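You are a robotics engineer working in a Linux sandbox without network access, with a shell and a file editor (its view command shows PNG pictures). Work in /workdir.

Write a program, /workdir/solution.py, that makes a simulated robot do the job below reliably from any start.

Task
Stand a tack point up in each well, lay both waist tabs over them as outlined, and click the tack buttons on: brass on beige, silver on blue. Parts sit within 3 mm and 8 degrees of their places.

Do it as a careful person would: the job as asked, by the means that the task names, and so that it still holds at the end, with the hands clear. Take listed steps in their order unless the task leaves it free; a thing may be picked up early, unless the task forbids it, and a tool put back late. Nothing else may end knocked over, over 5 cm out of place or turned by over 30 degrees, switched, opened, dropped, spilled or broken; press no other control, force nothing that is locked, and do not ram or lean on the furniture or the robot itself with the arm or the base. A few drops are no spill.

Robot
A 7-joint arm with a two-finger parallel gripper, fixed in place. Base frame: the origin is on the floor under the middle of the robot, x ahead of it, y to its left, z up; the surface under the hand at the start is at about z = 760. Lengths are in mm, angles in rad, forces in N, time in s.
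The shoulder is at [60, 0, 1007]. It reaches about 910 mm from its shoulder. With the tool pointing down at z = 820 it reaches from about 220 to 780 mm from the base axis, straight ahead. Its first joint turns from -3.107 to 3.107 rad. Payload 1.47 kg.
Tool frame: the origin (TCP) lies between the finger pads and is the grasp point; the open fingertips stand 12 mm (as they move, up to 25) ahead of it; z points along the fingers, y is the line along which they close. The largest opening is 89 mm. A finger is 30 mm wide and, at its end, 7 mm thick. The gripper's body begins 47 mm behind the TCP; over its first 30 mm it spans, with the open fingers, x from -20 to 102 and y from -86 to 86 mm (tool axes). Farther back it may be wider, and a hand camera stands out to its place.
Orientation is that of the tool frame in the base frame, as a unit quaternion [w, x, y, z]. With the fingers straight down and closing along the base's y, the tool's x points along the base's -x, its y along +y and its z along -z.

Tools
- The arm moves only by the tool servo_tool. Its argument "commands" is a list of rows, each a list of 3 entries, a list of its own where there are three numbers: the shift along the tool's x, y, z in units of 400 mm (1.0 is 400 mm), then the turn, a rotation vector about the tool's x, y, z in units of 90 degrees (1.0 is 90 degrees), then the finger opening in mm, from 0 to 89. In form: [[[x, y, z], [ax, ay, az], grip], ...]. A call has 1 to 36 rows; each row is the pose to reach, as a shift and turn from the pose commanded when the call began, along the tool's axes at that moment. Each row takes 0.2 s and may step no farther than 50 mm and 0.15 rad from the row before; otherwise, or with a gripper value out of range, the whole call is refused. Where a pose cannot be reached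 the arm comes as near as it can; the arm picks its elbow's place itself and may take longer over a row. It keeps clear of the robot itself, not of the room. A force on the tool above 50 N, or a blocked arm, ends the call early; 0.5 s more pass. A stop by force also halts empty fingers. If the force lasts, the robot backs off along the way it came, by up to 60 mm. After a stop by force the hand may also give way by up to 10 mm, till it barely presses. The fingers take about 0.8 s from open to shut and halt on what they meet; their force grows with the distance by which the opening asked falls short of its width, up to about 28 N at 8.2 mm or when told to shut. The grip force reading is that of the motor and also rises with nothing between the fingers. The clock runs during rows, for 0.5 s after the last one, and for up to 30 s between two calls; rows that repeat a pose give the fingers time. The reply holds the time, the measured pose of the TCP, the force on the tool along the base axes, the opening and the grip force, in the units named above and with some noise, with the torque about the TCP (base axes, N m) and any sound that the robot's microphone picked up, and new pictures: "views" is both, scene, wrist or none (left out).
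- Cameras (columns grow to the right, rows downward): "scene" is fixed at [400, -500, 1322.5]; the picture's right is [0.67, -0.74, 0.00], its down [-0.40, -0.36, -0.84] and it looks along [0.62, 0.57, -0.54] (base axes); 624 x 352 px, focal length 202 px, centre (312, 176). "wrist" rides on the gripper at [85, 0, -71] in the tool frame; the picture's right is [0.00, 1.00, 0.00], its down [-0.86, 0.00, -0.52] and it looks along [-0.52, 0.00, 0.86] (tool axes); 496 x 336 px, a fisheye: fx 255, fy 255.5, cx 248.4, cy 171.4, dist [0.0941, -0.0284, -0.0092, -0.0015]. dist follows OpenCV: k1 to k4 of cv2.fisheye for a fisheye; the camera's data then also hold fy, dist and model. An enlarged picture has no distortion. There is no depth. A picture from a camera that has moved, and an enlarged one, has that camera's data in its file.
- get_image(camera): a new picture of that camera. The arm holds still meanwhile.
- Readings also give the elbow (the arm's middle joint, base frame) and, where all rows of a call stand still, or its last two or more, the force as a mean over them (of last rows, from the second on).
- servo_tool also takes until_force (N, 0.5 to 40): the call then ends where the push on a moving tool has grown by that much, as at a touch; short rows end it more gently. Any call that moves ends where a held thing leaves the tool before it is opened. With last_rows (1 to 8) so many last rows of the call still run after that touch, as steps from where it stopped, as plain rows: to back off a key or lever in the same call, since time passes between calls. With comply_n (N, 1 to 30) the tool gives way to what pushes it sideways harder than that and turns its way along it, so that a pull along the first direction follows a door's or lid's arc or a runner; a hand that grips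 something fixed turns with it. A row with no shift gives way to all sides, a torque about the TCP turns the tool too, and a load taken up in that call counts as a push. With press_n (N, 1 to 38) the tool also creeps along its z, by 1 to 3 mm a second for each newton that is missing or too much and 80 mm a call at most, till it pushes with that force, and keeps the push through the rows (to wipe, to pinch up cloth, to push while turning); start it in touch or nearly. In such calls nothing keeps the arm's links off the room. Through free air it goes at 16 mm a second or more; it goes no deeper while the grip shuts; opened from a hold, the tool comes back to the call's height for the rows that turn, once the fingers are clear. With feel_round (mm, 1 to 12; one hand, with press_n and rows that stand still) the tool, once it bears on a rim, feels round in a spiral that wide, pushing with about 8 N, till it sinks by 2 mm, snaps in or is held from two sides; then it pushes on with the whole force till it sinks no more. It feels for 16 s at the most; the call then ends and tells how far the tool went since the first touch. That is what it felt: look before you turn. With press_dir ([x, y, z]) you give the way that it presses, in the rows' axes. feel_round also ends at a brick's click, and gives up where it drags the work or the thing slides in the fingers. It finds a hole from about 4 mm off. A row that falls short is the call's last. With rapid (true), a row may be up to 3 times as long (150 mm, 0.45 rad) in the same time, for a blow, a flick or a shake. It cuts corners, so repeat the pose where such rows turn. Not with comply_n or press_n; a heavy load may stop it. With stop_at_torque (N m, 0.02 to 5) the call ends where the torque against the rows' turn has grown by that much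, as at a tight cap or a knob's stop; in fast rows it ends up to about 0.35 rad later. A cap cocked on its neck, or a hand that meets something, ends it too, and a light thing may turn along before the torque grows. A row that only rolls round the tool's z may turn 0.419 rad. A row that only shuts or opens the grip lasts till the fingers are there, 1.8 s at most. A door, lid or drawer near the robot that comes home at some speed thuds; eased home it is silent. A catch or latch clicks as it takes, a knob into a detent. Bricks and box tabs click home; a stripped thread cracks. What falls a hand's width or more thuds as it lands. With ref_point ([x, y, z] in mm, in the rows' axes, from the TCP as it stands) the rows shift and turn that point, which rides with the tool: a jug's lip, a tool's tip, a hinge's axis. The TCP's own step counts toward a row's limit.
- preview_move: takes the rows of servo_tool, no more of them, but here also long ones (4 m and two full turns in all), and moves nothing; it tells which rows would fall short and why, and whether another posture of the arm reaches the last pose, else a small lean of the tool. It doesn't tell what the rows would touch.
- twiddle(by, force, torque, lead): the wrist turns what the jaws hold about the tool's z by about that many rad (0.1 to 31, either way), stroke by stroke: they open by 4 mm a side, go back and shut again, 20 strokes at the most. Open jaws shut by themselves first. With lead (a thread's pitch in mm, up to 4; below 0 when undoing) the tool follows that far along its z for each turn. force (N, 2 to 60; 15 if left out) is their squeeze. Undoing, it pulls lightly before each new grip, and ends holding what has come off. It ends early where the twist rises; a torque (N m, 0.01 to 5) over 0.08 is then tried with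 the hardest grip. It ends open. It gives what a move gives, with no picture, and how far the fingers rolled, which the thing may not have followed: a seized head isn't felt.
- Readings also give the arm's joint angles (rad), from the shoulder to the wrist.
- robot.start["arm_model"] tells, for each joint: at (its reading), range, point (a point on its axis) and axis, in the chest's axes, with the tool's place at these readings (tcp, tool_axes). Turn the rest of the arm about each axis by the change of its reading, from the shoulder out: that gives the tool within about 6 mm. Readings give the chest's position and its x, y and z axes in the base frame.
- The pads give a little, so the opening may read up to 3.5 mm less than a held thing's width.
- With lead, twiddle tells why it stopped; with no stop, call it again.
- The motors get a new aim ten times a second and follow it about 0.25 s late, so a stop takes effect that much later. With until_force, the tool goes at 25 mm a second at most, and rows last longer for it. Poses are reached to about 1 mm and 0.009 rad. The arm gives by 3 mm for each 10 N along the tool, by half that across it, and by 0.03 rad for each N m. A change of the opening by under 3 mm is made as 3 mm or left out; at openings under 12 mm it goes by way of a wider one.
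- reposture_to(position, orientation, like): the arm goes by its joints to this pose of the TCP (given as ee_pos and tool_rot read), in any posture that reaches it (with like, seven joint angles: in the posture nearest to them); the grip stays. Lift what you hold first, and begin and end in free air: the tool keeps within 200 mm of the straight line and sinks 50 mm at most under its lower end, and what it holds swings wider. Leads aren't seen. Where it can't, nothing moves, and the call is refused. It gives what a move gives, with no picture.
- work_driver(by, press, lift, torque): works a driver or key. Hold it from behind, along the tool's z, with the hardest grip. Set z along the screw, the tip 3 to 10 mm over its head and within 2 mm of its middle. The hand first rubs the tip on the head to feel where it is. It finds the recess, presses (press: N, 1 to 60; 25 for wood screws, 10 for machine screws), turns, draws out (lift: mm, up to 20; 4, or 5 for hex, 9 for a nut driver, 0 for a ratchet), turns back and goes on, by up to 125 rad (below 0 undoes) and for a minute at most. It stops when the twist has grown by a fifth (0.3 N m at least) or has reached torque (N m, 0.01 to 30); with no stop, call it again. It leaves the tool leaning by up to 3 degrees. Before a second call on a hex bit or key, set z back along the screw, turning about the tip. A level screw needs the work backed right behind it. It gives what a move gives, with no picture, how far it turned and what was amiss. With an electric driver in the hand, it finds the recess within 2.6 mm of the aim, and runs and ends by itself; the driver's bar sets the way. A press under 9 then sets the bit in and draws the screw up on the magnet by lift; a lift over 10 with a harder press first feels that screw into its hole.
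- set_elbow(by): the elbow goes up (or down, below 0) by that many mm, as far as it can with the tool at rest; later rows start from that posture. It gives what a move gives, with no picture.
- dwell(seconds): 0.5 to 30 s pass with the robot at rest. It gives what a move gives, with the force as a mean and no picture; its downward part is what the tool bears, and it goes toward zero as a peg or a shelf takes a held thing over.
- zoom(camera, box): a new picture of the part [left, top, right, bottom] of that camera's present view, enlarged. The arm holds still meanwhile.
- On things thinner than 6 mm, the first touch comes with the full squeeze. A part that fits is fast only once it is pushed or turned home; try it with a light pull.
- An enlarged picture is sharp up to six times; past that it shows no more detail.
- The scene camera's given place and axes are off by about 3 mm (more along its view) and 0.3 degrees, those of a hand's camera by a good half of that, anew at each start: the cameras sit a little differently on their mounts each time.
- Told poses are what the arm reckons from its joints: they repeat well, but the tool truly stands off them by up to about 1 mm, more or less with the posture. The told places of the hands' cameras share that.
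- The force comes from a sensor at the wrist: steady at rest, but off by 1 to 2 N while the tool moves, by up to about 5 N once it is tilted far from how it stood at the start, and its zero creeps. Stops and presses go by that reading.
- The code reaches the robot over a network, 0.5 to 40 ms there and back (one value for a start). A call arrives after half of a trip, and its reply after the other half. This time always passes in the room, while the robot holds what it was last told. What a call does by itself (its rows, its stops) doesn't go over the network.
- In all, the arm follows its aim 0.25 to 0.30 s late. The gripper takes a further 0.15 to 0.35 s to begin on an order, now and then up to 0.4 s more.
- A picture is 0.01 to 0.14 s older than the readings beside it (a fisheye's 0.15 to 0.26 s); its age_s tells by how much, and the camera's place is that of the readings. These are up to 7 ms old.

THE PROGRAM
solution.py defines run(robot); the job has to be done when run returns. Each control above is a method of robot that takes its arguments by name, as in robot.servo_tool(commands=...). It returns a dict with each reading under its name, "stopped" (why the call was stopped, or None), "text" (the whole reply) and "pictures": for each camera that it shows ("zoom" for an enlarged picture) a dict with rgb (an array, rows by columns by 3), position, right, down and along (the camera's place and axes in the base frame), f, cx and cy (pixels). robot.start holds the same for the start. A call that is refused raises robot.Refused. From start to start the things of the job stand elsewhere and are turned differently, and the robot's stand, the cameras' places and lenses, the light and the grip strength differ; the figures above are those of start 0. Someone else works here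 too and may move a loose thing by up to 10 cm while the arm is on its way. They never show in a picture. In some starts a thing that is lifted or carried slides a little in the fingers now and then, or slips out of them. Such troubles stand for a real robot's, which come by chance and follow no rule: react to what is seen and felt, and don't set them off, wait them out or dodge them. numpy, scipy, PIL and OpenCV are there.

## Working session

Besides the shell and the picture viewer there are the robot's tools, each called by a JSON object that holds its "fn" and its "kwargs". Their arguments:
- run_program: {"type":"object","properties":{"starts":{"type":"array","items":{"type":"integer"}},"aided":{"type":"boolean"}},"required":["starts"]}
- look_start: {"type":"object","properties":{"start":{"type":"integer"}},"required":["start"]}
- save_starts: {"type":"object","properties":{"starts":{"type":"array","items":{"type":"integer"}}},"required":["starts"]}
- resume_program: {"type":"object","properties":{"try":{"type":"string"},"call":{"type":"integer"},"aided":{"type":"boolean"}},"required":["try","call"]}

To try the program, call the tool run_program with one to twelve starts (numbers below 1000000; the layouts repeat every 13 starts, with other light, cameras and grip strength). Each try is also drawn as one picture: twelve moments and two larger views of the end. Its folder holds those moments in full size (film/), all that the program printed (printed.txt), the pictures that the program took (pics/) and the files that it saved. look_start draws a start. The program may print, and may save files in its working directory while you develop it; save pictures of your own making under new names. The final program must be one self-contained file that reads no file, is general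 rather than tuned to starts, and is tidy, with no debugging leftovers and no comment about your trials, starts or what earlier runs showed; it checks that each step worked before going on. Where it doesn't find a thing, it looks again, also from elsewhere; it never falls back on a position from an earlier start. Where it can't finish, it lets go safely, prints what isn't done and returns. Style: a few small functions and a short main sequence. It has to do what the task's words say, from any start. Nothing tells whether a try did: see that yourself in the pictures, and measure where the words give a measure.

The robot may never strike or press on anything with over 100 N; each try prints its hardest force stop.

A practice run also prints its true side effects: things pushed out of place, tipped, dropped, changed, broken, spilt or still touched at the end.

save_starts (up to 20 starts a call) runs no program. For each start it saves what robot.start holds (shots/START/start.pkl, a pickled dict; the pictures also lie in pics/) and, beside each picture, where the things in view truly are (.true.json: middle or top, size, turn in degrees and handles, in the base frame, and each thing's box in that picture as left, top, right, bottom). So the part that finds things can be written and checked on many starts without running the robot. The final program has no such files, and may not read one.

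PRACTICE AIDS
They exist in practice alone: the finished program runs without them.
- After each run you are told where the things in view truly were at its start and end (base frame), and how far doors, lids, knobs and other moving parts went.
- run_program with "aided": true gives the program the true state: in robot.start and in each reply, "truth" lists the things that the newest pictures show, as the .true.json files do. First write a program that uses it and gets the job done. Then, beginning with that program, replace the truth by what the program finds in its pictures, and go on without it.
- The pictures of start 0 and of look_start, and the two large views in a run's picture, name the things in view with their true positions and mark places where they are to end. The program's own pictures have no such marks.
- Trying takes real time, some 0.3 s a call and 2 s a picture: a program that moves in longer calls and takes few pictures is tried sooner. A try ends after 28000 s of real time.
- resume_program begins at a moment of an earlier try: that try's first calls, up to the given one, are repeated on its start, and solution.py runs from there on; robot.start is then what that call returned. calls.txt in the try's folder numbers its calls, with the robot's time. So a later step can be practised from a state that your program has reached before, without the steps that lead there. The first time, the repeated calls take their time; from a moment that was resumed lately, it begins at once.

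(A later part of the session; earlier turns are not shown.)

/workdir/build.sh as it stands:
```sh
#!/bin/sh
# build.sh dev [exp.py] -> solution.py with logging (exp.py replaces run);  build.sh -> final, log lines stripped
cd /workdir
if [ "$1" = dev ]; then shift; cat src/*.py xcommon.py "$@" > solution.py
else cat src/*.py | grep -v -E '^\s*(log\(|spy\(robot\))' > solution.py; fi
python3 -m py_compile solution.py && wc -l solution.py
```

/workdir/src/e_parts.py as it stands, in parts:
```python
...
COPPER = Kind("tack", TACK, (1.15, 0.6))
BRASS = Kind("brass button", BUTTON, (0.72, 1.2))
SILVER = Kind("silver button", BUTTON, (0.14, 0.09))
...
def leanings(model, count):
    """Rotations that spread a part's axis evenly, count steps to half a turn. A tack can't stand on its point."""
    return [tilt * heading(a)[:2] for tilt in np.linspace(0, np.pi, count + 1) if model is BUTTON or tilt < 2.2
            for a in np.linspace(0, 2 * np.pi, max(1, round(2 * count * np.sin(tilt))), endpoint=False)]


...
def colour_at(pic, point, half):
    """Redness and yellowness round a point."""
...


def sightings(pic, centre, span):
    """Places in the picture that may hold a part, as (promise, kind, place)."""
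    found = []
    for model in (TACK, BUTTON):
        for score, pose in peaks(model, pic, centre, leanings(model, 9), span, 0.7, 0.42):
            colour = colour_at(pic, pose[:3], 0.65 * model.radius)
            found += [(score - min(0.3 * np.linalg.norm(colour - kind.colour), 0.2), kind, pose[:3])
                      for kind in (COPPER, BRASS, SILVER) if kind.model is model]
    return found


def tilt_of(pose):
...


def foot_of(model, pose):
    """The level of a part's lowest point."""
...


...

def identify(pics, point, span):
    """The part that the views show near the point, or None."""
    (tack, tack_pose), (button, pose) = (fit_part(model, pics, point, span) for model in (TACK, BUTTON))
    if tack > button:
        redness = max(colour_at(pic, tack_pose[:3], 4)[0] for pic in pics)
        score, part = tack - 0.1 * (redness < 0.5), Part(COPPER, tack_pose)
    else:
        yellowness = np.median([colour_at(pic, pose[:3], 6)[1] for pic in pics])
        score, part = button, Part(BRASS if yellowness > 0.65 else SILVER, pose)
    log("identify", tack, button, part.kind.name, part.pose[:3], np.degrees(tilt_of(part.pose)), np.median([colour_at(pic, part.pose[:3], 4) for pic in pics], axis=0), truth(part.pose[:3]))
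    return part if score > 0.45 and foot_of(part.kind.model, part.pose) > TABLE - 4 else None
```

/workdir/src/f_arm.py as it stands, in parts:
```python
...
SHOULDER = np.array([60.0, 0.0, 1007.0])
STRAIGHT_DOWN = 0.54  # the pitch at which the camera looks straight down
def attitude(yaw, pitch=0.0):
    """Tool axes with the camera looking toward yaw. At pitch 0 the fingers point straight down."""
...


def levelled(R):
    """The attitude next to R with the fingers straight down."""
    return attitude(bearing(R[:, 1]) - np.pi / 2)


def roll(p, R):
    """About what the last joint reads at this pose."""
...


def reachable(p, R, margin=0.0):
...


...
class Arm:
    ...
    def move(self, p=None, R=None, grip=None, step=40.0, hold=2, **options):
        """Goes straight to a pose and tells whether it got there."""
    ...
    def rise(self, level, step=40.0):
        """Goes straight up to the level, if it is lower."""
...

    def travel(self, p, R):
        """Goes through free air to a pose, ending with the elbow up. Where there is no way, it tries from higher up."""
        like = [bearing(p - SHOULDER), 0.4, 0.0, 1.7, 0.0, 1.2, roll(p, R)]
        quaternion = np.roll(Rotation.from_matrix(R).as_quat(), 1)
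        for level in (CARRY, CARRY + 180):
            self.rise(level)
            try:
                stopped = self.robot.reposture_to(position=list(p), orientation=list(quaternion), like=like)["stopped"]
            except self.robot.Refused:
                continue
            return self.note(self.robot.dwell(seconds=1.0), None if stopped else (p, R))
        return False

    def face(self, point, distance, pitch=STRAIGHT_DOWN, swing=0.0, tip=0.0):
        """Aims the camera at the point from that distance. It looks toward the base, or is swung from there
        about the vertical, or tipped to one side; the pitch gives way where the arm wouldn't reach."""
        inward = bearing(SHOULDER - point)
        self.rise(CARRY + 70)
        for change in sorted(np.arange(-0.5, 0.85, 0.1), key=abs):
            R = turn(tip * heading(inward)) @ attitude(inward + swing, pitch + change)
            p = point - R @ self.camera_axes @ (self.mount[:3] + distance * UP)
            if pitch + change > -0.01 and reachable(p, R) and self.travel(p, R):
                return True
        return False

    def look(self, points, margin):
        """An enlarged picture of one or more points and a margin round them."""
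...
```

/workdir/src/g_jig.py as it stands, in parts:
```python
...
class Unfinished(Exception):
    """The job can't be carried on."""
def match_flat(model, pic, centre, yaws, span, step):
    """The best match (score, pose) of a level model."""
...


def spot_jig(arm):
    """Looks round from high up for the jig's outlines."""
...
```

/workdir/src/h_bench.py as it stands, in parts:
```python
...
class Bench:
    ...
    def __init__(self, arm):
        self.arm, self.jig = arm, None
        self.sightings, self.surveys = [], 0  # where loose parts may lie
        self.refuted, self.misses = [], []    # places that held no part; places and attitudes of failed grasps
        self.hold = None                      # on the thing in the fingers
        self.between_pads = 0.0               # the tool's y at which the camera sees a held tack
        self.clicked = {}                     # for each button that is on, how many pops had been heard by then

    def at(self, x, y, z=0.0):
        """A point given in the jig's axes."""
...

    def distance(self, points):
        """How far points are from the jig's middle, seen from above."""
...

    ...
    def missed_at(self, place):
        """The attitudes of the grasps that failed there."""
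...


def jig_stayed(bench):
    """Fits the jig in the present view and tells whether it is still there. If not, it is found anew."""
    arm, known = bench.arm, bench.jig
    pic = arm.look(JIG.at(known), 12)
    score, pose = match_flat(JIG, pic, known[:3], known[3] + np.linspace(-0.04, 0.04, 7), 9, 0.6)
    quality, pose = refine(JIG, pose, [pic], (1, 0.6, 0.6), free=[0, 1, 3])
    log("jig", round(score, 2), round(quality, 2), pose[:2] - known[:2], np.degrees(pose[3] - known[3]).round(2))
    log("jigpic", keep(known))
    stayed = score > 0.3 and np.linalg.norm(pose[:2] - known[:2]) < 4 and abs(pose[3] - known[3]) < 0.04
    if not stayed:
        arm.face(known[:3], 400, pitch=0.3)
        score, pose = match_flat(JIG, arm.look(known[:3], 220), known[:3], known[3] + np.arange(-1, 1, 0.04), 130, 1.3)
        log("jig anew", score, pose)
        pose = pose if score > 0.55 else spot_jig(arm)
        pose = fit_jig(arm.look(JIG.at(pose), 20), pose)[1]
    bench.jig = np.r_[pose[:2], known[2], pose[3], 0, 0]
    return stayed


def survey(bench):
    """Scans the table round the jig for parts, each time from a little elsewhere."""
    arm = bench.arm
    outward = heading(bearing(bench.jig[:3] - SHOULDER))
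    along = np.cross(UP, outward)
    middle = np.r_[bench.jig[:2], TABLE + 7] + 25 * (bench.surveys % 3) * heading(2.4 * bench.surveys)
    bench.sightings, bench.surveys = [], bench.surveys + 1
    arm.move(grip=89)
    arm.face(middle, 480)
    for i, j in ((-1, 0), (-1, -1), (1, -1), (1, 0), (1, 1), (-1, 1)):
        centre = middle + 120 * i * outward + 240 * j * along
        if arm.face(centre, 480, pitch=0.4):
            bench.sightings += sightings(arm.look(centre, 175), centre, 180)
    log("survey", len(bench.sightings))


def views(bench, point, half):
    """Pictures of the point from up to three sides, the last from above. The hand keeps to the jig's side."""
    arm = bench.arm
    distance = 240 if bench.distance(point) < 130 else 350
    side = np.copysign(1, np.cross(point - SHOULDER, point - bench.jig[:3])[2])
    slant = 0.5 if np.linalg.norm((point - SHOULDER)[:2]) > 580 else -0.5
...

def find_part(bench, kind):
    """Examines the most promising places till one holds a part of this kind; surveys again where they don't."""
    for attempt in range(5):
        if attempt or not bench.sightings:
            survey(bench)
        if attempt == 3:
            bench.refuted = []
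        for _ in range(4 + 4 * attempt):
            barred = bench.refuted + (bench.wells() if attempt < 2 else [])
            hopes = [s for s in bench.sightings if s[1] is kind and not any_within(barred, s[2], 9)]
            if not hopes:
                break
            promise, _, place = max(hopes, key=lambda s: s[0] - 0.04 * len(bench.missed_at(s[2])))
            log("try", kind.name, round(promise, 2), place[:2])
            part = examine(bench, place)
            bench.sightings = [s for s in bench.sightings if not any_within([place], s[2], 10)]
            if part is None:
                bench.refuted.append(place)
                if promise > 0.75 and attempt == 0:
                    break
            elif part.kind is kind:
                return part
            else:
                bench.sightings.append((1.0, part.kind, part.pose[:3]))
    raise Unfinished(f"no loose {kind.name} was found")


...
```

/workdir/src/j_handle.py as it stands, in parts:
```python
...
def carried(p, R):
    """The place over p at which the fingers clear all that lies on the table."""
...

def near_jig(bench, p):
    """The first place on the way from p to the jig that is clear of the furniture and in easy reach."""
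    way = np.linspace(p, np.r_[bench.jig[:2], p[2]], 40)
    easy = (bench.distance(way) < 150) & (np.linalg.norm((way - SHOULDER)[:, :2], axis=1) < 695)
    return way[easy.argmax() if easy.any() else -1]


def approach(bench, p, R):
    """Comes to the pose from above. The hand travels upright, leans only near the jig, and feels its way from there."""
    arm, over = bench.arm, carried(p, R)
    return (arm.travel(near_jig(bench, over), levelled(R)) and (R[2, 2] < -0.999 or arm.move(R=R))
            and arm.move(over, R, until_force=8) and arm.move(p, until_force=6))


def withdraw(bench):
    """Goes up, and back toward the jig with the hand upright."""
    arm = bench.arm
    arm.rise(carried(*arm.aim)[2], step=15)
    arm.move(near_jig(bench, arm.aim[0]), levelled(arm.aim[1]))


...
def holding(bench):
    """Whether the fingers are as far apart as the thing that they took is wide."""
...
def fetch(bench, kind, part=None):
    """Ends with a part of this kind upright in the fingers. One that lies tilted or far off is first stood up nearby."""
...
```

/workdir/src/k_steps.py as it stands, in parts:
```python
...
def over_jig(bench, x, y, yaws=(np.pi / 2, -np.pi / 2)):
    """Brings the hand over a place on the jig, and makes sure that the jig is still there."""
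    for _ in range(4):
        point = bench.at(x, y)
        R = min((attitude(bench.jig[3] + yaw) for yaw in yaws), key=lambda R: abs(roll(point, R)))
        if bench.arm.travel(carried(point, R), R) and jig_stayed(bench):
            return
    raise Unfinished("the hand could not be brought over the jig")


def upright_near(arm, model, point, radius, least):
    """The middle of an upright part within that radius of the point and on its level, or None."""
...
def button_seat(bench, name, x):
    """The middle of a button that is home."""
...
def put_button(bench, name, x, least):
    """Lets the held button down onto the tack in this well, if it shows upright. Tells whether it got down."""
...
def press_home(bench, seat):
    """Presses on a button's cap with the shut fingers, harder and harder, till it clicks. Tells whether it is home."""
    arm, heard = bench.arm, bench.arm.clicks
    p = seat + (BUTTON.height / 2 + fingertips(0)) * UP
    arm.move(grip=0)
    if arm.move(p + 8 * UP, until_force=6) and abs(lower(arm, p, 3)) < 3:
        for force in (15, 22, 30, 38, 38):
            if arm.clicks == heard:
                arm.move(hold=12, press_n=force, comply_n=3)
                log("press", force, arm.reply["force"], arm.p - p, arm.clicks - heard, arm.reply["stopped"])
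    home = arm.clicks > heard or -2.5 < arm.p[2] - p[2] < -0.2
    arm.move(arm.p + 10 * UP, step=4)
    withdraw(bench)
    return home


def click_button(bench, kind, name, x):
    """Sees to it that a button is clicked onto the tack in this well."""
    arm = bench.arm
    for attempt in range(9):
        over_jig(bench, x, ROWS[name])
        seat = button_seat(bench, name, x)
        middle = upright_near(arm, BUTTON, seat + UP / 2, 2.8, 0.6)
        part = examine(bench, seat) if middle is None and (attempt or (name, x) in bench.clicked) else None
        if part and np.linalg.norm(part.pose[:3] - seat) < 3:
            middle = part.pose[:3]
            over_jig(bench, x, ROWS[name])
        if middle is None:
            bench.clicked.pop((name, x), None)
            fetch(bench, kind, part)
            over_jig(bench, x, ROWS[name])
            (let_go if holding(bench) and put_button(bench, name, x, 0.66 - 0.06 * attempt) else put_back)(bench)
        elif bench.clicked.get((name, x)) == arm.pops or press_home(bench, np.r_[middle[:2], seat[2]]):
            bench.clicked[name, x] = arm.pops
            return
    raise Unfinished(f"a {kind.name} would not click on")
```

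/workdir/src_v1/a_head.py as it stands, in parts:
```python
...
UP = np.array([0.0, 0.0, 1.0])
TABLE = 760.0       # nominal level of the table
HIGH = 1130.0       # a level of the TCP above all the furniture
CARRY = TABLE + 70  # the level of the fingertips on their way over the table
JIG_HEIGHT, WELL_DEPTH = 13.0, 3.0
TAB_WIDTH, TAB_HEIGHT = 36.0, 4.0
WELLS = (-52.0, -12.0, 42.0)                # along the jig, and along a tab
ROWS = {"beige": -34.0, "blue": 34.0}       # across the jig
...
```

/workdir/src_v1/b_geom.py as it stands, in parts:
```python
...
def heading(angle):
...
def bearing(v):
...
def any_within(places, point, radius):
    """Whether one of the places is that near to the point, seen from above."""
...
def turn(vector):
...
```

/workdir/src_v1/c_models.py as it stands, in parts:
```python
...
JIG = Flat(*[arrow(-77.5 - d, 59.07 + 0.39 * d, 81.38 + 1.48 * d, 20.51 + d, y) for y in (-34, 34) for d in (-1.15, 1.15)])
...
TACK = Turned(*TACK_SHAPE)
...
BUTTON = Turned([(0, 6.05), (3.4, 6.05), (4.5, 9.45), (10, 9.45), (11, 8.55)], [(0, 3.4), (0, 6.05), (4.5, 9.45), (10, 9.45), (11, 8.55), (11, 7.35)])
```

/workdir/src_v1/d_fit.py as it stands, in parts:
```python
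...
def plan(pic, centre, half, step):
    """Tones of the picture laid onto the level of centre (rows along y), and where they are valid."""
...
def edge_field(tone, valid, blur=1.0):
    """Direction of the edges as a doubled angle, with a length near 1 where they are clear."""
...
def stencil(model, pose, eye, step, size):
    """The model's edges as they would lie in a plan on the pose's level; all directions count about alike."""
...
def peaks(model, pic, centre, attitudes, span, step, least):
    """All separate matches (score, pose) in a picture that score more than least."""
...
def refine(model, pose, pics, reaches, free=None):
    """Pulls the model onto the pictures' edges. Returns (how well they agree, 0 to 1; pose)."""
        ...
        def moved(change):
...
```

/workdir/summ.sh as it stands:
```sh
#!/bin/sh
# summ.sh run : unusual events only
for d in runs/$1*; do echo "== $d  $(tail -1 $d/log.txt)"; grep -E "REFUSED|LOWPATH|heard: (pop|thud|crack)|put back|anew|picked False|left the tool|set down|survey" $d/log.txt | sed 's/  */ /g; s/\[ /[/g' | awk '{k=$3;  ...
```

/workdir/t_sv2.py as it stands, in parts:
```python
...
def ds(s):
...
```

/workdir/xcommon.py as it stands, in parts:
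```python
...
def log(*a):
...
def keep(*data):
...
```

```bash
cd /workdir && rm -rf src_v2 && cp -r src src_v2 && python3 - <<'EOF'
import re
def sub(path, old, new):
    s = open(path).read(); assert s.count(old) == 1, (path, old, s.count(old)); open(path, 'w').write(s.replace(old, new))

# ---- head
sub('src/a_head.py', 'CARRY = TABLE + 70  # the level of the fingertips on their way over the table\n',
    'FREE = TABLE + 180  # the level of the TCP above which a leaning hand may swing\nCARRY = TABLE + 70  # the level of the fingertips on their way over the table\n')

# ---- arm
sub('src/f_arm.py', '''def levelled(R):
    """The attitude next to R with the fingers straight down."""
    return attitude(bearing(R[:, 1]) - np.pi / 2)
''', '''def swing_level(R):
    """The lowest level from or to which the hand travels in this attitude."""
    return FREE if R[2, 2] > -0.98 else CARRY
''')
sub('src/f_arm.py', '''        for level in (CARRY, CARRY + 180):
            self.rise(level)
''', '''        for level in (max(swing_level(R), swing_level(self.R)), FREE + 100):
            self.rise(level)
''')
sub('src/f_arm.py', '''        self.rise(CARRY + 70)
        for change in sorted(np.arange(-0.5, 0.85, 0.1), key=abs):
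            R = turn(tip * heading(inward)) @ attitude(inward + swing, pitch + change)
            p = point - R @ self.camera_axes @ (self.mount[:3] + distance * UP)
''', '''        self.rise(CARRY + 70)
        for change in sorted(np.arange(-0.5, 0.85, 0.1), key=abs):
            R = turn(tip * heading(inward)) @ attitude(inward + swing, pitch + change)
            p, sight = point - R @ self.camera_axes @ (self.mount[:3] + distance * UP), R @ self.camera_axes[:, 2]
            p = p + sight * max(swing_level(R) - p[2], 0) / sight[2]
''')

# ---- handling
sub('src/j_handle.py', '''def near_jig(bench, p):
    """The first place on the way from p to the jig that is clear of the furniture and in easy reach."""
    way = np.linspace(p, np.r_[bench.jig[:2], p[2]], 40)
    easy = (bench.distance(way) < 150) & (np.linalg.norm((way - SHOULDER)[:, :2], axis=1) < 695)
    return way[easy.argmax() if easy.any() else -1]


def approach(bench, p, R):
    """Comes to the pose from above. The hand travels upright, leans only near the jig, and feels its way from there."""
    arm, over = bench.arm, carried(p, R)
    return (arm.travel(near_jig(bench, over), levelled(R)) and (R[2, 2] < -0.999 or arm.move(R=R))
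            and arm.move(over, R, until_force=8) and arm.move(p, until_force=6))


def withdraw(bench):
    """Goes up, and back toward the jig with the hand upright."""
    arm = bench.arm
    arm.rise(carried(*arm.aim)[2], step=15)
    arm.move(near_jig(bench, arm.aim[0]), levelled(arm.aim[1]))
''', '''def near_jig(bench, p, R):
    """The first place on the way from p to the jig's near side that is clear of the furniture and in easy reach."""
    way = np.linspace(p, bench.jig[:3] + 90 * heading(bearing(SHOULDER - bench.jig[:3])), 50)
    way[:, 2] = max(p[2], swing_level(R))
    return next((q for q in way if bench.distance(q) < 150 and reachable(q, R, 10)), way[-1])


def approach(bench, p, R):
    """Comes to the pose from above. The hand swings only near the jig, and feels its way from there."""
    arm, over = bench.arm, carried(p, R)
    return arm.travel(near_jig(bench, over, R), R) and arm.move(over, R, until_force=8) and arm.move(p, until_force=6)


def withdraw(bench):
    """Goes up, and back toward the jig."""
    arm = bench.arm
    arm.rise(carried(*arm.aim)[2], step=15)
    arm.move(near_jig(bench, *arm.aim))
''')

# ---- parts
sub('src/e_parts.py', '''def sightings(pic, centre, span):
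    """Places in the picture that may hold a part, as (promise, kind, place)."""
    found = []
    for model in (TACK, BUTTON):
        for score, pose in peaks(model, pic, centre, leanings(model, 9), span, 0.7, 0.42):
            colour = colour_at(pic, pose[:3], 0.65 * model.radius)
            found += [(score - min(0.3 * np.linalg.norm(colour - kind.colour), 0.2), kind, pose[:3])
''', '''def weakest_sides(model, pic, pose):
    """How well the model matches in the three worst of eight sectors round its middle. Corners of other things fail here."""
    field, image = edge_field(*plan(pic, pose[:3], 15, 0.5)), stencil(model, pose, pic["position"], 0.5, 29)
    sector = np.floor(np.arctan2(*np.mgrid[-29:30, -29:30]) * 4 / np.pi) % 8
    pieces = [image * (sector == number)[..., None] for number in range(8)]
    scores = [cv2.matchTemplate(field, piece, cv2.TM_CCORR).max() / (np.linalg.norm(piece, axis=2).sum() + 1e-6) for piece in pieces]
    return np.mean(sorted(scores)[:3])


def sightings(pic, centre, span):
    """Places in the picture that may hold a part, as (promise, kind, place)."""
    found = []
    for model in (TACK, BUTTON):
        for score, pose in peaks(model, pic, centre, leanings(model, 9), span, 0.7, 0.4):
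            shape, colour = (score + weakest_sides(model, pic, pose)) / 2, colour_at(pic, pose[:3], 0.65 * model.radius)
            found += [(shape - min(0.2 * np.linalg.norm(colour - kind.colour), 0.12), kind, pose[:3])
''')
sub('src/e_parts.py', '''def identify(pics, point, span):
    """The part that the views show near the point, or None."""
''', '''def likeliest_part(pics, point, span):
    """What part the views may show near the point: (score, part)."""
''')
sub('src/e_parts.py', '''    return part if score > 0.45 and foot_of(part.kind.model, part.pose) > TABLE - 4 else None
''', '''    return score * (foot_of(part.kind.model, part.pose) > TABLE - 4), part


def identify(pics, point):
    """The part at the point or else near it, or None. A weak match may be the edge of a better one."""
    for span in (12, 28):
        score, part = likeliest_part(pics, point, span)
        if 0.4 < score < 0.65 and not any_within([point], part.pose[:3], 4):
            score, part = likeliest_part(pics, part.pose[:3], 12)
        if score > 0.45:
            return part
    return None

''')

# ---- bench
sub('src/h_bench.py', '''        self.clicked = {}                     # for each button that is on, how many pops had been heard by then
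''', '''        self.clicked = {}                     # for each well whose button is on, how many pops had been heard by then
''')
s = open('src/h_bench.py').read()
a, b = s.index('def jig_stayed'), s.index('def find_part')
s = s[:a] + '''def jig_stayed(bench):
    """Fits the jig in the present view and tells whether it is clearly still there."""
    known = bench.jig
    pic = bench.arm.look(JIG.at(known), 12)
    score, pose = match_flat(JIG, pic, known[:3], known[3] + np.linspace(-0.04, 0.04, 7), 9, 0.6)
    quality, pose = refine(JIG, pose, [pic], (1, 0.6, 0.6), free=[0, 1, 3])
    log("jig", round(score, 2), round(quality, 2), pose[:2] - known[:2], np.degrees(pose[3] - known[3]).round(2))
    log("jigpic", keep(known))
    stayed = score > 0.3 and quality > 0.4 and any_within([known[:3]], pose[:3], 4) and abs(pose[3] - known[3]) < 0.04
    bench.jig = pose if stayed else known
    return stayed


def jig_moved(bench):
    """Finds the jig anew from above and tells whether it has been moved."""
    arm, known = bench.arm, bench.jig
    arm.face(known[:3], 400, pitch=0.3)
    score, pose = match_flat(JIG, arm.look(known[:3], 220), known[:3], known[3] + np.arange(-1, 1, 0.04), 130, 1.3)
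    log("jig anew", score, pose)
    pose = np.r_[(pose if score > 0.55 else spot_jig(arm))[:4], 0, 0]
    pic = arm.look(JIG.at(pose), 20)
    _, pose = match_flat(JIG, pic, np.r_[pose[:2], known[2]], pose[3] + np.linspace(-0.05, 0.05, 9), 10, 0.6)
    _, bench.jig = refine(JIG, pose, [pic], (1, 0.6, 0.6), free=[0, 1, 3])
    return np.linalg.norm(JIG.at(bench.jig) - JIG.at(known), axis=1).max() > 2


def survey(bench):
    """Scans the table round the jig for parts, each time from a little elsewhere."""
    arm, change = bench.arm, bench.surveys % 3
    axes = turn(bearing(bench.jig[:3] - SHOULDER) * UP)
    middle, size = np.r_[bench.jig[:2], TABLE + 7] + 25 * change * heading(2.4 * bench.surveys), 62 + 12 * change
    bench.sightings, bench.surveys = [], bench.surveys + 1
    arm.move(grip=89)
    arm.face(middle, 480)
    for i, j in ((-1, 0), (-1, -1), (1, -1), (1, 0), (1, 1), (-1, 1)):
        centre = middle + axes @ [120 * i, 240 * j, 0]
        if arm.face(centre, 480, pitch=0.4):
            for tile in (centre + axes @ corner for corner in product((-size, size), (-size, size), [0])):
                bench.sightings += sightings(arm.look(tile, 1.3 * size + 20), tile, 1.3 * size)
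    log("survey", len(bench.sightings))


def views(bench, point, half):
    """Pictures of the point from up to three sides, the last from above. The hand keeps to the jig's side."""
    arm = bench.arm
    side = np.copysign(1, np.cross(point - SHOULDER, point - bench.jig[:3])[2])
    slant = 0.5 if np.linalg.norm((point - SHOULDER)[:2]) > 580 else -0.5
    arm.move(grip=89)
    return [arm.look(point, half) for pitch, tip in ((slant, 0), (0, -0.55 * side), (0, 0))
            if arm.face(point, 290 if bench.distance(point) < 130 else 350, STRAIGHT_DOWN + pitch, tip=tip)]


def examine(bench, point):
    """The part that lies at the point or else near it, or None. What is set at other wells doesn't count."""
    pics = views(bench, point, 45)
    part = identify(pics, point) if len(pics) > 1 else None
    for x, y in product(WELLS, ROWS.values()):
        if part and not any_within([point], bench.at(x, y), 0.01):
            radius = 12 if (x, y) in bench.clicked else 4 * (tilt_of(part.pose) < 0.3)
            part = None if any_within([part.pose[:3]], bench.at(x, y), radius) else part
    return part


''' + s[b:]
open('src/h_bench.py', 'w').write(s)
sub('src/h_bench.py', '''                bench.refuted.append(place)
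                if promise > 0.75 and attempt == 0:
                    break
''', '''                bench.refuted.append(place)
''')
sub('src/h_bench.py', '''            promise, _, place = max(hopes, key=lambda s: s[0] - 0.04 * len(bench.missed_at(s[2])))
            log("try", kind.name, round(promise, 2), place[:2])
''', '''            _, _, place = max(hopes, key=lambda s: s[0] - 0.04 * len(bench.missed_at(s[2])))
            log("try", kind.name, max(s[0] for s in hopes), place[:2])
''')

# ---- steps
sub('src/k_steps.py', '''    for _ in range(4):
        point = bench.at(x, y)
        R = min((attitude(bench.jig[3] + yaw) for yaw in yaws), key=lambda R: abs(roll(point, R)))
        if bench.arm.travel(carried(point, R), R) and jig_stayed(bench):
            return
''', '''    doubt = True
    for _ in range(5):
        point = bench.at(x, y)
        R = min((attitude(bench.jig[3] + yaw) for yaw in yaws), key=lambda R: abs(roll(point, R)))
        if bench.arm.travel(carried(point, R), R) and (not doubt or jig_stayed(bench)):
            return
        doubt = jig_moved(bench)
''')
sub('src/k_steps.py', "arm.move(arm.p + 10 * UP, step=4)", "arm.move(arm.p + 40 * UP, step=4)")
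s = open('src/k_steps.py').read()
a = s.index('def click_button')
s = s[:a] + '''def click_button(bench, kind, name, x):
    """Sees to it that a button is clicked onto the tack in this well."""
    arm, well = bench.arm, (x, ROWS[name])
    for attempt in range(9):
        over_jig(bench, *well)
        seat = button_seat(bench, name, x)
        middle = upright_near(arm, BUTTON, seat + UP / 2, 2.8, 0.6)
        part = examine(bench, seat) if middle is None and (attempt or well in bench.clicked) else None
        if part and part.kind.model is BUTTON and np.linalg.norm(part.pose[:3] - seat) < (10 if well in bench.clicked else 3):
            middle = part.pose[:3]
            over_jig(bench, *well)
        if middle is None:
            bench.clicked.pop(well, None)
            fetch(bench, kind, part)
            over_jig(bench, *well)
            (let_go if holding(bench) and put_button(bench, name, x, 0.66 - 0.06 * attempt) else put_back)(bench)
        elif bench.clicked.get(well) == arm.pops or press_home(bench, np.r_[middle[:2], seat[2]]):
            bench.clicked[well] = arm.pops
            return
        else:
            bench.clicked.pop(well, None)
    raise Unfinished(f"a {kind.name} would not click on")

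'''
open('src/k_steps.py', 'w').write(s)
EOF
grep -n "levelled\|fit_jig" src/*.py; sed -n '/^def sightings/,/^def tilt_of/p' src/e_parts.py
```

```text
src/g_jig.py:26:def fit_jig(pic, pose):
src/g_jig.py:38:        fits = [fit_jig(pic, pose) for pic in pics]
def sightings(pic, centre, span):
    """Places in the picture that may hold a part, as (promise, kind, place)."""
    found = []
    for model in (TACK, BUTTON):
        for score, pose in peaks(model, pic, centre, leanings(model, 9), span, 0.7, 0.4):
            shape, colour = (score + weakest_sides(model, pic, pose)) / 2, colour_at(pic, pose[:3], 0.65 * model.radius)
            found += [(shape - min(0.2 * np.linalg.norm(colour - kind.colour), 0.12), kind, pose[:3])
                      for kind in (COPPER, BRASS, SILVER) if kind.model is model]
    return found


def tilt_of(pose):
```

```bash
cd /workdir && python3 - <<'EOF'
def sub(path, old, new):
    s = open(path).read(); assert s.count(old) == 1, (path, old, s.count(old)); open(path, 'w').write(s.replace(old, new))
sub('src/e_parts.py', '''def sightings(pic, centre, span):
    """Places in the picture that may hold a part, as (promise, kind, place)."""
    found = []
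    for model in (TACK, BUTTON):
        for score, pose in peaks(model, pic, centre, leanings(model, 9), span, 0.7, 0.4):
''', '''def sightings(pic, centre, span, axes):
    """Places that may hold a part, as (promise, kind, place), in a square of the picture with these level axes."""
    pic, found = dict(pic, **{key: pic[key] @ axes for key in ("position", "right", "down", "along")}), []
    for model in (TACK, BUTTON):
        for score, pose in peaks(model, pic, centre @ axes, leanings(model, 9), span, 0.7, 0.4):
''')
sub('src/e_parts.py', "0.12), kind, pose[:3])", "0.12), kind, axes @ pose[:3])")
sub('src/h_bench.py', '''    middle, size = np.r_[bench.jig[:2], TABLE + 7] + 25 * change * heading(2.4 * bench.surveys), 62 + 12 * change
''', '''    middle, size = np.r_[bench.jig[:2], TABLE + 7] + 25 * change * heading(2.4 * bench.surveys), 62 + 12 * change
    corners = np.array(list(product((-size, size), (-size, size), [0]))) @ axes.T
''')
sub('src/h_bench.py', '''            for tile in (centre + axes @ corner for corner in product((-size, size), (-size, size), [0])):
                bench.sightings += sightings(arm.look(tile, 1.3 * size + 20), tile, 1.3 * size)
''', '''            for tile in centre + corners:
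                bench.sightings += sightings(arm.look(tile + corners, 18), tile, size + 4, axes)
''')
EOF
cat > t_sv8.py <<'EOF'
from t_sv2 import *
cv2.setNumThreads(1)
for s in eval(sys.argv[1]):
    d,T=ds(s); t0=time.time(); jig=d['jig']; axes=turn(bearing(jig[:3]-SHOULDER)*UP); found=[]
    for k,t in T.items():
        if 0 in t['pics']: found+=sightings(t['pics'][0],t['P'],78,axes)
    things=d['things']; line=f'{s} {time.time()-t0:.0f}s n={len(found)} '
    allp=[np.array(t['centre']) for t in things if 'tack' in t['name']]
    wells=[jig[:3]+turn(jig[3]*UP)@[x,y,0] for x,y in product(WELLS,ROWS.values())]
    for kind,key in ((COPPER,'copper'),(BRASS,'brass'),(SILVER,'silver')):
        parts=[t for t in things if key in t['name'] and 'tack' in t['name']]
        c=[(p,P) for p,k,P in found if k is kind]
        tr=sorted(max([p for p,P in c if np.linalg.norm((P-t['centre'])[:2])<7]+[0]) for t in parts)
        fp=sorted([p for p,P in c if not any_within(allp,P,12) and not any_within(wells,P,9)],reverse=True)
        line+=f'| {key} {np.round(tr,2)} fp {np.round(fp[:5:2],2)} r{sum(f>tr[0] for f in fp)} '
    print(line,flush=True)
EOF
(python3 t_sv8.py "(27,28,29,31,32)" > v/o1.txt 2>&1 &  python3 t_sv8.py "(33,35,37,38)" > v/o2.txt 2>&1; wait); cat v/o1.txt v/o2.txt
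```

```text
27 46s n=459 | copper [0.56 0.56 0.57 0.67 0.67 0.74] fp [0.5  0.48 0.38] r0 | brass [0.64 0.83 0.92] fp [0.43 0.38 0.35] r0 | silver [0.81 0.83 0.88] fp [0.48 0.43 0.37] r0 
28 47s n=487 | copper [0.5  0.55 0.56 0.57 0.58 0.74] fp [0.55 0.49 0.4 ] r2 | brass [0.76 0.76 0.87] fp [0.47 0.4  0.39] r0 | silver [0.66 0.72 0.77] fp [0.52 0.43 0.42] r0 
29 46s n=493 | copper [0.4  0.46 0.52 0.61 0.64 0.75] fp [0.37 0.33 0.31] r0 | brass [0.75 0.77 0.86] fp [0.44 0.39 0.29] r0 | silver [0.31 0.75 0.79] fp [0.5  0.4  0.37] r10 
31 45s n=430 | copper [0.45 0.61 0.61 0.65 0.76 0.77] fp [0.34 0.34 0.33] r0 | brass [0.78 0.78 0.85] fp [0.47 0.37 0.31] r0 | silver [0.43 0.73 0.8 ] fp [0.52 0.47 0.34] r3 
32 44s n=431 | copper [0.5  0.5  0.53 0.58 0.6  0.74] fp [0.41 0.36 0.36] r0 | brass [0.52 0.83 0.92] fp [0.47 0.34 0.31] r0 | silver [0.75 0.8  0.82] fp [0.52 0.45 0.34] r0 
33 45s n=410 | copper [0.45 0.57 0.6  0.62 0.62 0.72] fp [0.45 0.4  0.38] r1 | brass [0.43 0.88 0.93] fp [0.44 0.36 0.34] r2 | silver [0.79 0.8  0.85] fp [0.48 0.45 0.37] r0 
35 46s n=462 | copper [0.47 0.59 0.73 0.73 0.77 0.77] fp [0.48 0.38 0.37] r1 | brass [0.78 0.84 0.92] fp [0.45 0.44 0.34] r0 | silver [0.74 0.79 0.87] fp [0.5  0.5  0.38] r0 
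37 46s n=395 | copper [0.4  0.5  0.52 0.53 0.62 0.69] fp [0.49 0.39 0.33] r2 | brass [0.73 0.83 0.9 ] fp [0.5  0.43 0.34] r0 | silver [0.34 0.47 0.84] fp [0.53 0.45 0.37] r8 
38 45s n=430 | copper [0.64 0.68 0.7  0.72 0.73 0.77] fp [0.47 0.4  0.36] r0 | brass [0.81 0.88 0.89] fp [0.34 0.34 0.3 ] r0 | silver [0.68 0.72 0.88] fp [0.43 0.34 0.31] r0 
```

```bash
cd /workdir
./build.sh dev
```

```text
1233 solution.py
```

{"fn": "run_program", "kwargs": {"starts": [47,50,45,41], "aided": true}}

```text
start 47: the program ran to its end; ended at 3117 s after 1950 calls; force stops 0; side effects: none; picture: runs/020_start47/film.png
truly, at the start (base frame, mm): button jig middle [374.0, 590.0, 766.0], turned -46.0 degrees; beige waist tab middle [219.0, 641.0, 774.0], turned 51.0 degrees; copper tack middle [317.0, 469.0, 767.0], turned 72.0 degrees; blue waist tab middle [163.0, 686.0, 774.0], turned 51.0 degrees; copper tack middle [235.0, 562.0, 767.0], turned -75.0 degrees; copper tack middle [461.0, 498.0, 773.0], turned -161.0 degrees; brass tack button middle [345.0, 441.0, 765.0], turned -10.0 degrees; brass tack button middle [261.0, 524.0, 765.0], turned 42.0 degrees; brass tack button middle [631.0, 436.0, 765.0], turned -168.0 degrees; silver tack button middle [443.0, 367.0, 771.0], turned 169.0 degrees; silver tack button middle [659.0, 464.0, 765.0], turned 136.0 degrees; silver tack button middle [548.0, 563.0, 765.0], turned 84.0 degrees; tab rest middle [189.0, 660.0, 766.0], turned -39.0 degrees; green button board middle [485.0, 436.0, 763.0], turned -45.0 degrees
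truly, at the end (base frame, mm): button jig middle [374.0, 590.0, 766.0], turned -46.0 degrees; beige waist tab middle [219.0, 641.0, 774.0], turned 51.0 degrees; copper tack middle [484.0, 557.0, 764.0], turned -153.0 degrees; copper tack middle [390.0, 622.0, 778.0], turned -14.0 degrees; blue waist tab middle [163.0, 686.0, 774.0], turned 51.0 degrees; copper tack middle [379.0, 536.0, 778.0], turned -151.0 degrees; copper tack middle [362.0, 651.0, 778.0], turned 90.0 degrees; copper tack middle [313.0, 604.0, 778.0], turned 146.0 degrees; brass tack button middle [345.0, 441.0, 765.0], turned -10.0 degrees; brass tack button middle [261.0, 524.0, 765.0], turned 42.0 degrees; brass tack button middle [631.0, 436.0, 765.0], turned -168.0 degrees; silver tack button middle [443.0, 367.0, 771.0], turned 169.0 degrees; silver tack button middle [659.0, 464.0, 765.0], turned 136.0 degrees; silver tack button middle [548.0, 563.0, 765.0], turned 84.0 degrees; green button board middle [485.0, 436.0, 763.0], turned -45.0 degrees; pencil middle [615.0, 545.0, 764.0], turned -51.0 degrees
truly, parts that move: spares drawer slides from 0 (shut) to 110 (open) mm: 0 at the start, 0 to 0 on the way, 0 at the end; sliders drawer slides from 0 (shut) to 110 (open) mm: 0 at the start, 0 to 0 on the way, 0 at the end; thimbles drawer slides from 0 (shut) to 110 (open) mm: 0 at the start, 0 to 0 on the way, 0 at the end
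Stopped: a tack could not be taken up. Not done: tack 3 of the blue row, the beige tab, the blue tab, brass button 1, brass button 2, brass button 3, silver button 1, silver button 2, silver button 3, the last check of brass button 1, the last check of brass button 2, the last check of brass button 3, the last check of silver button 1, the last check of silver button 2, the last check of silver button 3.

start 50: the program ran to its end; ended at 2067 s after 1319 calls; force stops 0; side effects: none; picture: runs/020_start50/film.png
truly, at the start (base frame, mm): button jig middle [198.0, 473.0, 766.0], turned -3.0 degrees; beige waist tab middle [53.0, 449.0, 774.0], turned 98.0 degrees; copper tack middle [315.0, 472.0, 770.0], turned -107.0 degrees; copper tack middle [262.0, 348.0, 767.0], turned 59.0 degrees; blue waist tab middle [-18.0, 438.0, 774.0], turned 98.0 degrees; copper tack middle [449.0, 333.0, 767.0], turned 59.0 degrees; brass tack button middle [318.0, 597.0, 765.0], turned -99.0 degrees; brass tack button middle [480.0, 519.0, 765.0], turned 146.0 degrees; brass tack button middle [345.0, 362.0, 771.0], turned 153.0 degrees; silver tack button middle [364.0, 604.0, 769.0], turned 3.0 degrees; silver tack button middle [182.0, 347.0, 765.0], turned 56.0 degrees; silver tack button middle [328.0, 556.0, 769.0], turned -3.0 degrees; denim patch middle [133.0, 613.0, 763.0], its own corners [[106.0, 565.0, 761.0], [171.0, 590.0, 761.0], [158.0, 659.0, 761.0], [94.0, 635.0, 761.0]], 100% lying open; green button board middle [385.0, 451.0, 763.0], turned 0.0 degrees; twill facing strip middle [223.0, 672.0, 763.0], its own corners [[183.0, 573.0, 761.0], [240.0, 570.0, 761.0], [258.0, 770.0, 766.0], [202.0, 773.0, 761.0]], 100% lying open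; tab rest middle [18.0, 440.0, 766.0], turned 8.0 degrees
truly, at the end (base frame, mm): button jig middle [198.0, 473.0, 766.0], turned -3.0 degrees; beige waist tab middle [198.0, 437.0, 775.0], turned -3.0 degrees; blue waist tab middle [201.0, 505.0, 775.0], turned -3.0 degrees; brass tack button middle [185.0, 439.0, 783.0], turned 49.0 degrees; brass tack button middle [238.0, 436.0, 783.0], turned 44.0 degrees; brass tack button middle [144.0, 441.0, 783.0], turned 70.0 degrees; silver tack button middle [242.0, 504.0, 783.0], turned -54.0 degrees; silver tack button middle [147.0, 509.0, 783.0], turned 113.0 degrees; silver tack button middle [188.0, 507.0, 783.0], turned 83.0 degrees; denim patch middle [133.0, 613.0, 763.0], its own corners [[106.0, 565.0, 761.0], [171.0, 590.0, 761.0], [158.0, 659.0, 761.0], [94.0, 635.0, 761.0]], 100% lying open; green button board middle [385.0, 451.0, 763.0], turned 0.0 degrees; twill facing strip middle [223.0, 672.0, 763.0], its own corners [[183.0, 573.0, 761.0], [240.0, 570.0, 761.0], [258.0, 770.0, 766.0], [202.0, 773.0, 761.0]], 100% lying open; pencil middle [427.0, 613.0, 764.0], turned -1.0 degrees; tab rest middle [18.0, 439.0, 766.0], turned 8.0 degrees; empty bobbin middle [115.0, 712.0, 770.0], turned 0.0 degrees; black bobbin middle [147.0, 730.0, 770.0], turned 0.0 degrees
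truly, parts that move: thimbles drawer slides from 0 (shut) to 110 (open) mm: 0 at the start, 0 to 0 on the way, 0 at the end; spares drawer slides from 0 (shut) to 110 (open) mm: 0 at the start, 0 to 0 on the way, 0 at the end; pins drawer slides from 0 (shut) to 110 (open) mm: 0 at the start, 0 to 0 on the way, 0 at the end; sliders drawer slides from 0 (shut) to 110 (open) mm: 0 at the start, 0 to 0 on the way, 0 at the end

start 45: the program ran to its end; ended at 1407 s after 927 calls; force stops 0; side effects: none; picture: runs/020_start45/film.png
truly, at the start (base frame, mm): button jig middle [441.0, 437.0, 766.0], turned -43.0 degrees; beige waist tab middle [334.0, 541.0, 774.0], turned 43.0 degrees; copper tack middle [407.0, 327.0, 767.0], turned 134.0 degrees; copper tack middle [392.0, 293.0, 767.0], turned 167.0 degrees; copper tack middle [432.0, 308.0, 767.0], turned -49.0 degrees; blue waist tab middle [285.0, 593.0, 774.0], turned 43.0 degrees; copper tack middle [426.0, 250.0, 767.0], turned -33.0 degrees; copper tack middle [569.0, 171.0, 767.0], turned -119.0 degrees; copper tack middle [515.0, 299.0, 773.0], turned -46.0 degrees; brass tack button middle [554.0, 277.0, 771.0], turned -91.0 degrees; brass tack button middle [626.0, 466.0, 765.0], turned -133.0 degrees; silver tack button middle [347.0, 377.0, 765.0], turned -27.0 degrees; silver tack button middle [482.0, 171.0, 765.0], turned 143.0 degrees; silver tack button middle [592.0, 199.0, 765.0], turned -68.0 degrees; green button board middle [556.0, 294.0, 763.0], turned -45.0 degrees; pencil middle [720.0, 372.0, 764.0], turned -44.0 degrees
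truly, at the end (base frame, mm): button jig middle [441.0, 437.0, 766.0], turned -43.0 degrees; beige waist tab middle [417.0, 410.0, 775.0], turned -43.0 degrees; blue waist tab middle [464.0, 460.0, 775.0], turned -43.0 degrees; brass tack button middle [448.0, 383.0, 783.0], turned -132.0 degrees; brass tack button middle [379.0, 448.0, 783.0], turned -146.0 degrees; brass tack button middle [408.0, 420.0, 783.0], turned -117.0 degrees; silver tack button middle [455.0, 470.0, 783.0], turned -100.0 degrees; silver tack button middle [494.0, 432.0, 783.0], turned 110.0 degrees; silver tack button middle [426.0, 497.0, 783.0], turned -152.0 degrees; green button board middle [556.0, 294.0, 763.0], turned -45.0 degrees; denim patch middle [492.0, 587.0, 763.0], its own corners [[439.0, 572.0, 761.0], [502.0, 544.0, 761.0], [542.0, 602.0, 761.0], [480.0, 630.0, 761.0]], 100% lying open; twill facing strip middle [598.0, 565.0, 763.0], its own corners [[499.0, 524.0, 761.0], [537.0, 481.0, 761.0], [692.0, 610.0, 766.0], [654.0, 652.0, 761.0]], 100% lying open; tab rest middle [307.0, 564.0, 766.0], turned -47.0 degrees; pencil middle [720.0, 372.0, 764.0], turned -44.0 degrees; empty bobbin middle [549.0, 670.0, 770.0], turned -45.0 degrees; black bobbin middle [585.0, 660.0, 770.0], turned -45.0 degrees
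truly, parts that move: spares drawer slides from 0 (shut) to 110 (open) mm: 0 at the start, 0 to 0 on the way, 0 at the end; sliders drawer slides from 0 (shut) to 110 (open) mm: 0 at the start, 0 to 0 on the way, 0 at the end; pins drawer slides from 0 (shut) to 110 (open) mm: 0 at the start, 0 to 0 on the way, 0 at the end; buttons drawer slides from 0 (shut) to 110 (open) mm: 0 at the start, 0 to 0 on the way, 0 at the end

start 41: the program ran to its end; ended at 1293 s after 852 calls; force stops 0; side effects: none; picture: runs/020_start41/film.png
truly, at the start (base frame, mm): button jig middle [337.0, 563.0, 766.0], turned -40.0 degrees; beige waist tab middle [196.0, 620.0, 774.0], turned 47.0 degrees; copper tack middle [300.0, 385.0, 767.0], turned 21.0 degrees; copper tack middle [318.0, 356.0, 767.0], turned -120.0 degrees; copper tack middle [418.0, 410.0, 773.0], turned 14.0 degrees; blue waist tab middle [143.0, 669.0, 774.0], turned 47.0 degrees; copper tack middle [337.0, 404.0, 767.0], turned -162.0 degrees; copper tack middle [192.0, 493.0, 767.0], turned -104.0 degrees; brass tack button middle [250.0, 445.0, 765.0], turned -69.0 degrees; brass tack button middle [313.0, 441.0, 765.0], turned 140.0 degrees; brass tack button middle [539.0, 484.0, 765.0], turned 169.0 degrees; silver tack button middle [458.0, 584.0, 765.0], turned -75.0 degrees; silver tack button middle [636.0, 487.0, 765.0], turned 125.0 degrees; silver tack button middle [384.0, 291.0, 765.0], turned -55.0 degrees; tab rest middle [167.0, 641.0, 766.0], turned -43.0 degrees; green button board middle [450.0, 400.0, 763.0], turned -45.0 degrees
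truly, at the end (base frame, mm): button jig middle [337.0, 563.0, 766.0], turned -40.0 degrees; beige waist tab middle [316.0, 534.0, 775.0], turned -40.0 degrees; blue waist tab middle [359.0, 586.0, 775.0], turned -40.0 degrees; brass tack button middle [275.0, 569.0, 783.0], turned -162.0 degrees; brass tack button middle [306.0, 544.0, 783.0], turned 112.0 degrees; brass tack button middle [347.0, 510.0, 783.0], turned 58.0 degrees; silver tack button middle [349.0, 596.0, 783.0], turned -166.0 degrees; silver tack button middle [391.0, 562.0, 783.0], turned -58.0 degrees; silver tack button middle [318.0, 622.0, 783.0], turned -106.0 degrees; denim patch middle [385.0, 693.0, 763.0], its own corners [[333.0, 678.0, 761.0], [396.0, 650.0, 761.0], [436.0, 708.0, 761.0], [374.0, 736.0, 761.0]], 100% lying open; twill facing strip middle [491.0, 671.0, 763.0], its own corners [[393.0, 630.0, 761.0], [431.0, 587.0, 761.0], [585.0, 716.0, 766.0], [548.0, 758.0, 761.0]], 100% lying open; green button board middle [450.0, 400.0, 763.0], turned -45.0 degrees; pencil middle [579.0, 509.0, 764.0], turned -51.0 degrees; empty bobbin middle [443.0, 776.0, 770.0], turned -45.0 degrees; black bobbin middle [478.0, 766.0, 770.0], turned -45.0 degrees; bobbin dish middle [459.0, 771.0, 769.0], turned -45.0 degrees
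truly, parts that move: sliders drawer slides from 0 (shut) to 110 (open) mm: 0 at the start, 0 to 0 on the way, 0 at the end; spares drawer slides from 0 (shut) to 110 (open) mm: 0 at the start, 0 to 0 on the way, 0 at the end; pins drawer slides from 0 (shut) to 110 (open) mm: 0 at the start, 0 to 0 on the way, 0 at the end
```

```bash
cd /workdir && ./summ.sh 020 && grep -n "=====" runs/020_start47/log.txt
```

```text
== runs/020_start41   852 1293 end
   survey:  69
   jig:  608
   set:  744 777
== runs/020_start45   927 1407 end
   survey:  69
   jig:  854
   LOWPATH:  20 25 144 630 911
   set:  322 581 694
== runs/020_start47  1948 3117 end
   picked:  588 612 638 762 786 812 945 969 995 1498 1524 1550 1576 1600 1626 1938
   put:  223 466
   survey:  69 434 564 718 891 1074 1193 1354 1705 1824
   slip:  457
   jig:  463
   REFUSED:  1197 1278
   LOWPATH:  947
== runs/020_start50  1283 2067 end
   put:  1057
   picked:  244 269
   survey:  84 463 995 1155
   jig:  1228 1270
   REFUSED:  7 7 7 7 7 7 7 7 7 7 7 7 7 7 7 7 10 10 10 13 387 388 388 388 1050 1051 1052 1052 1053 1053 1054 1054 1055 1055 1056 1056
   set:  300 863 1195
3:  24   42 ===== tack 1 of the beige row
24: 104  146 ===== tack 2 of the beige row
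44: 150  223 ===== tack 3 of the beige row
64: 191  283 ===== tack 1 of the blue row
102: 294  460 ===== tack 2 of the blue row
126: 350  542 ===== tack 3 of the blue row
```

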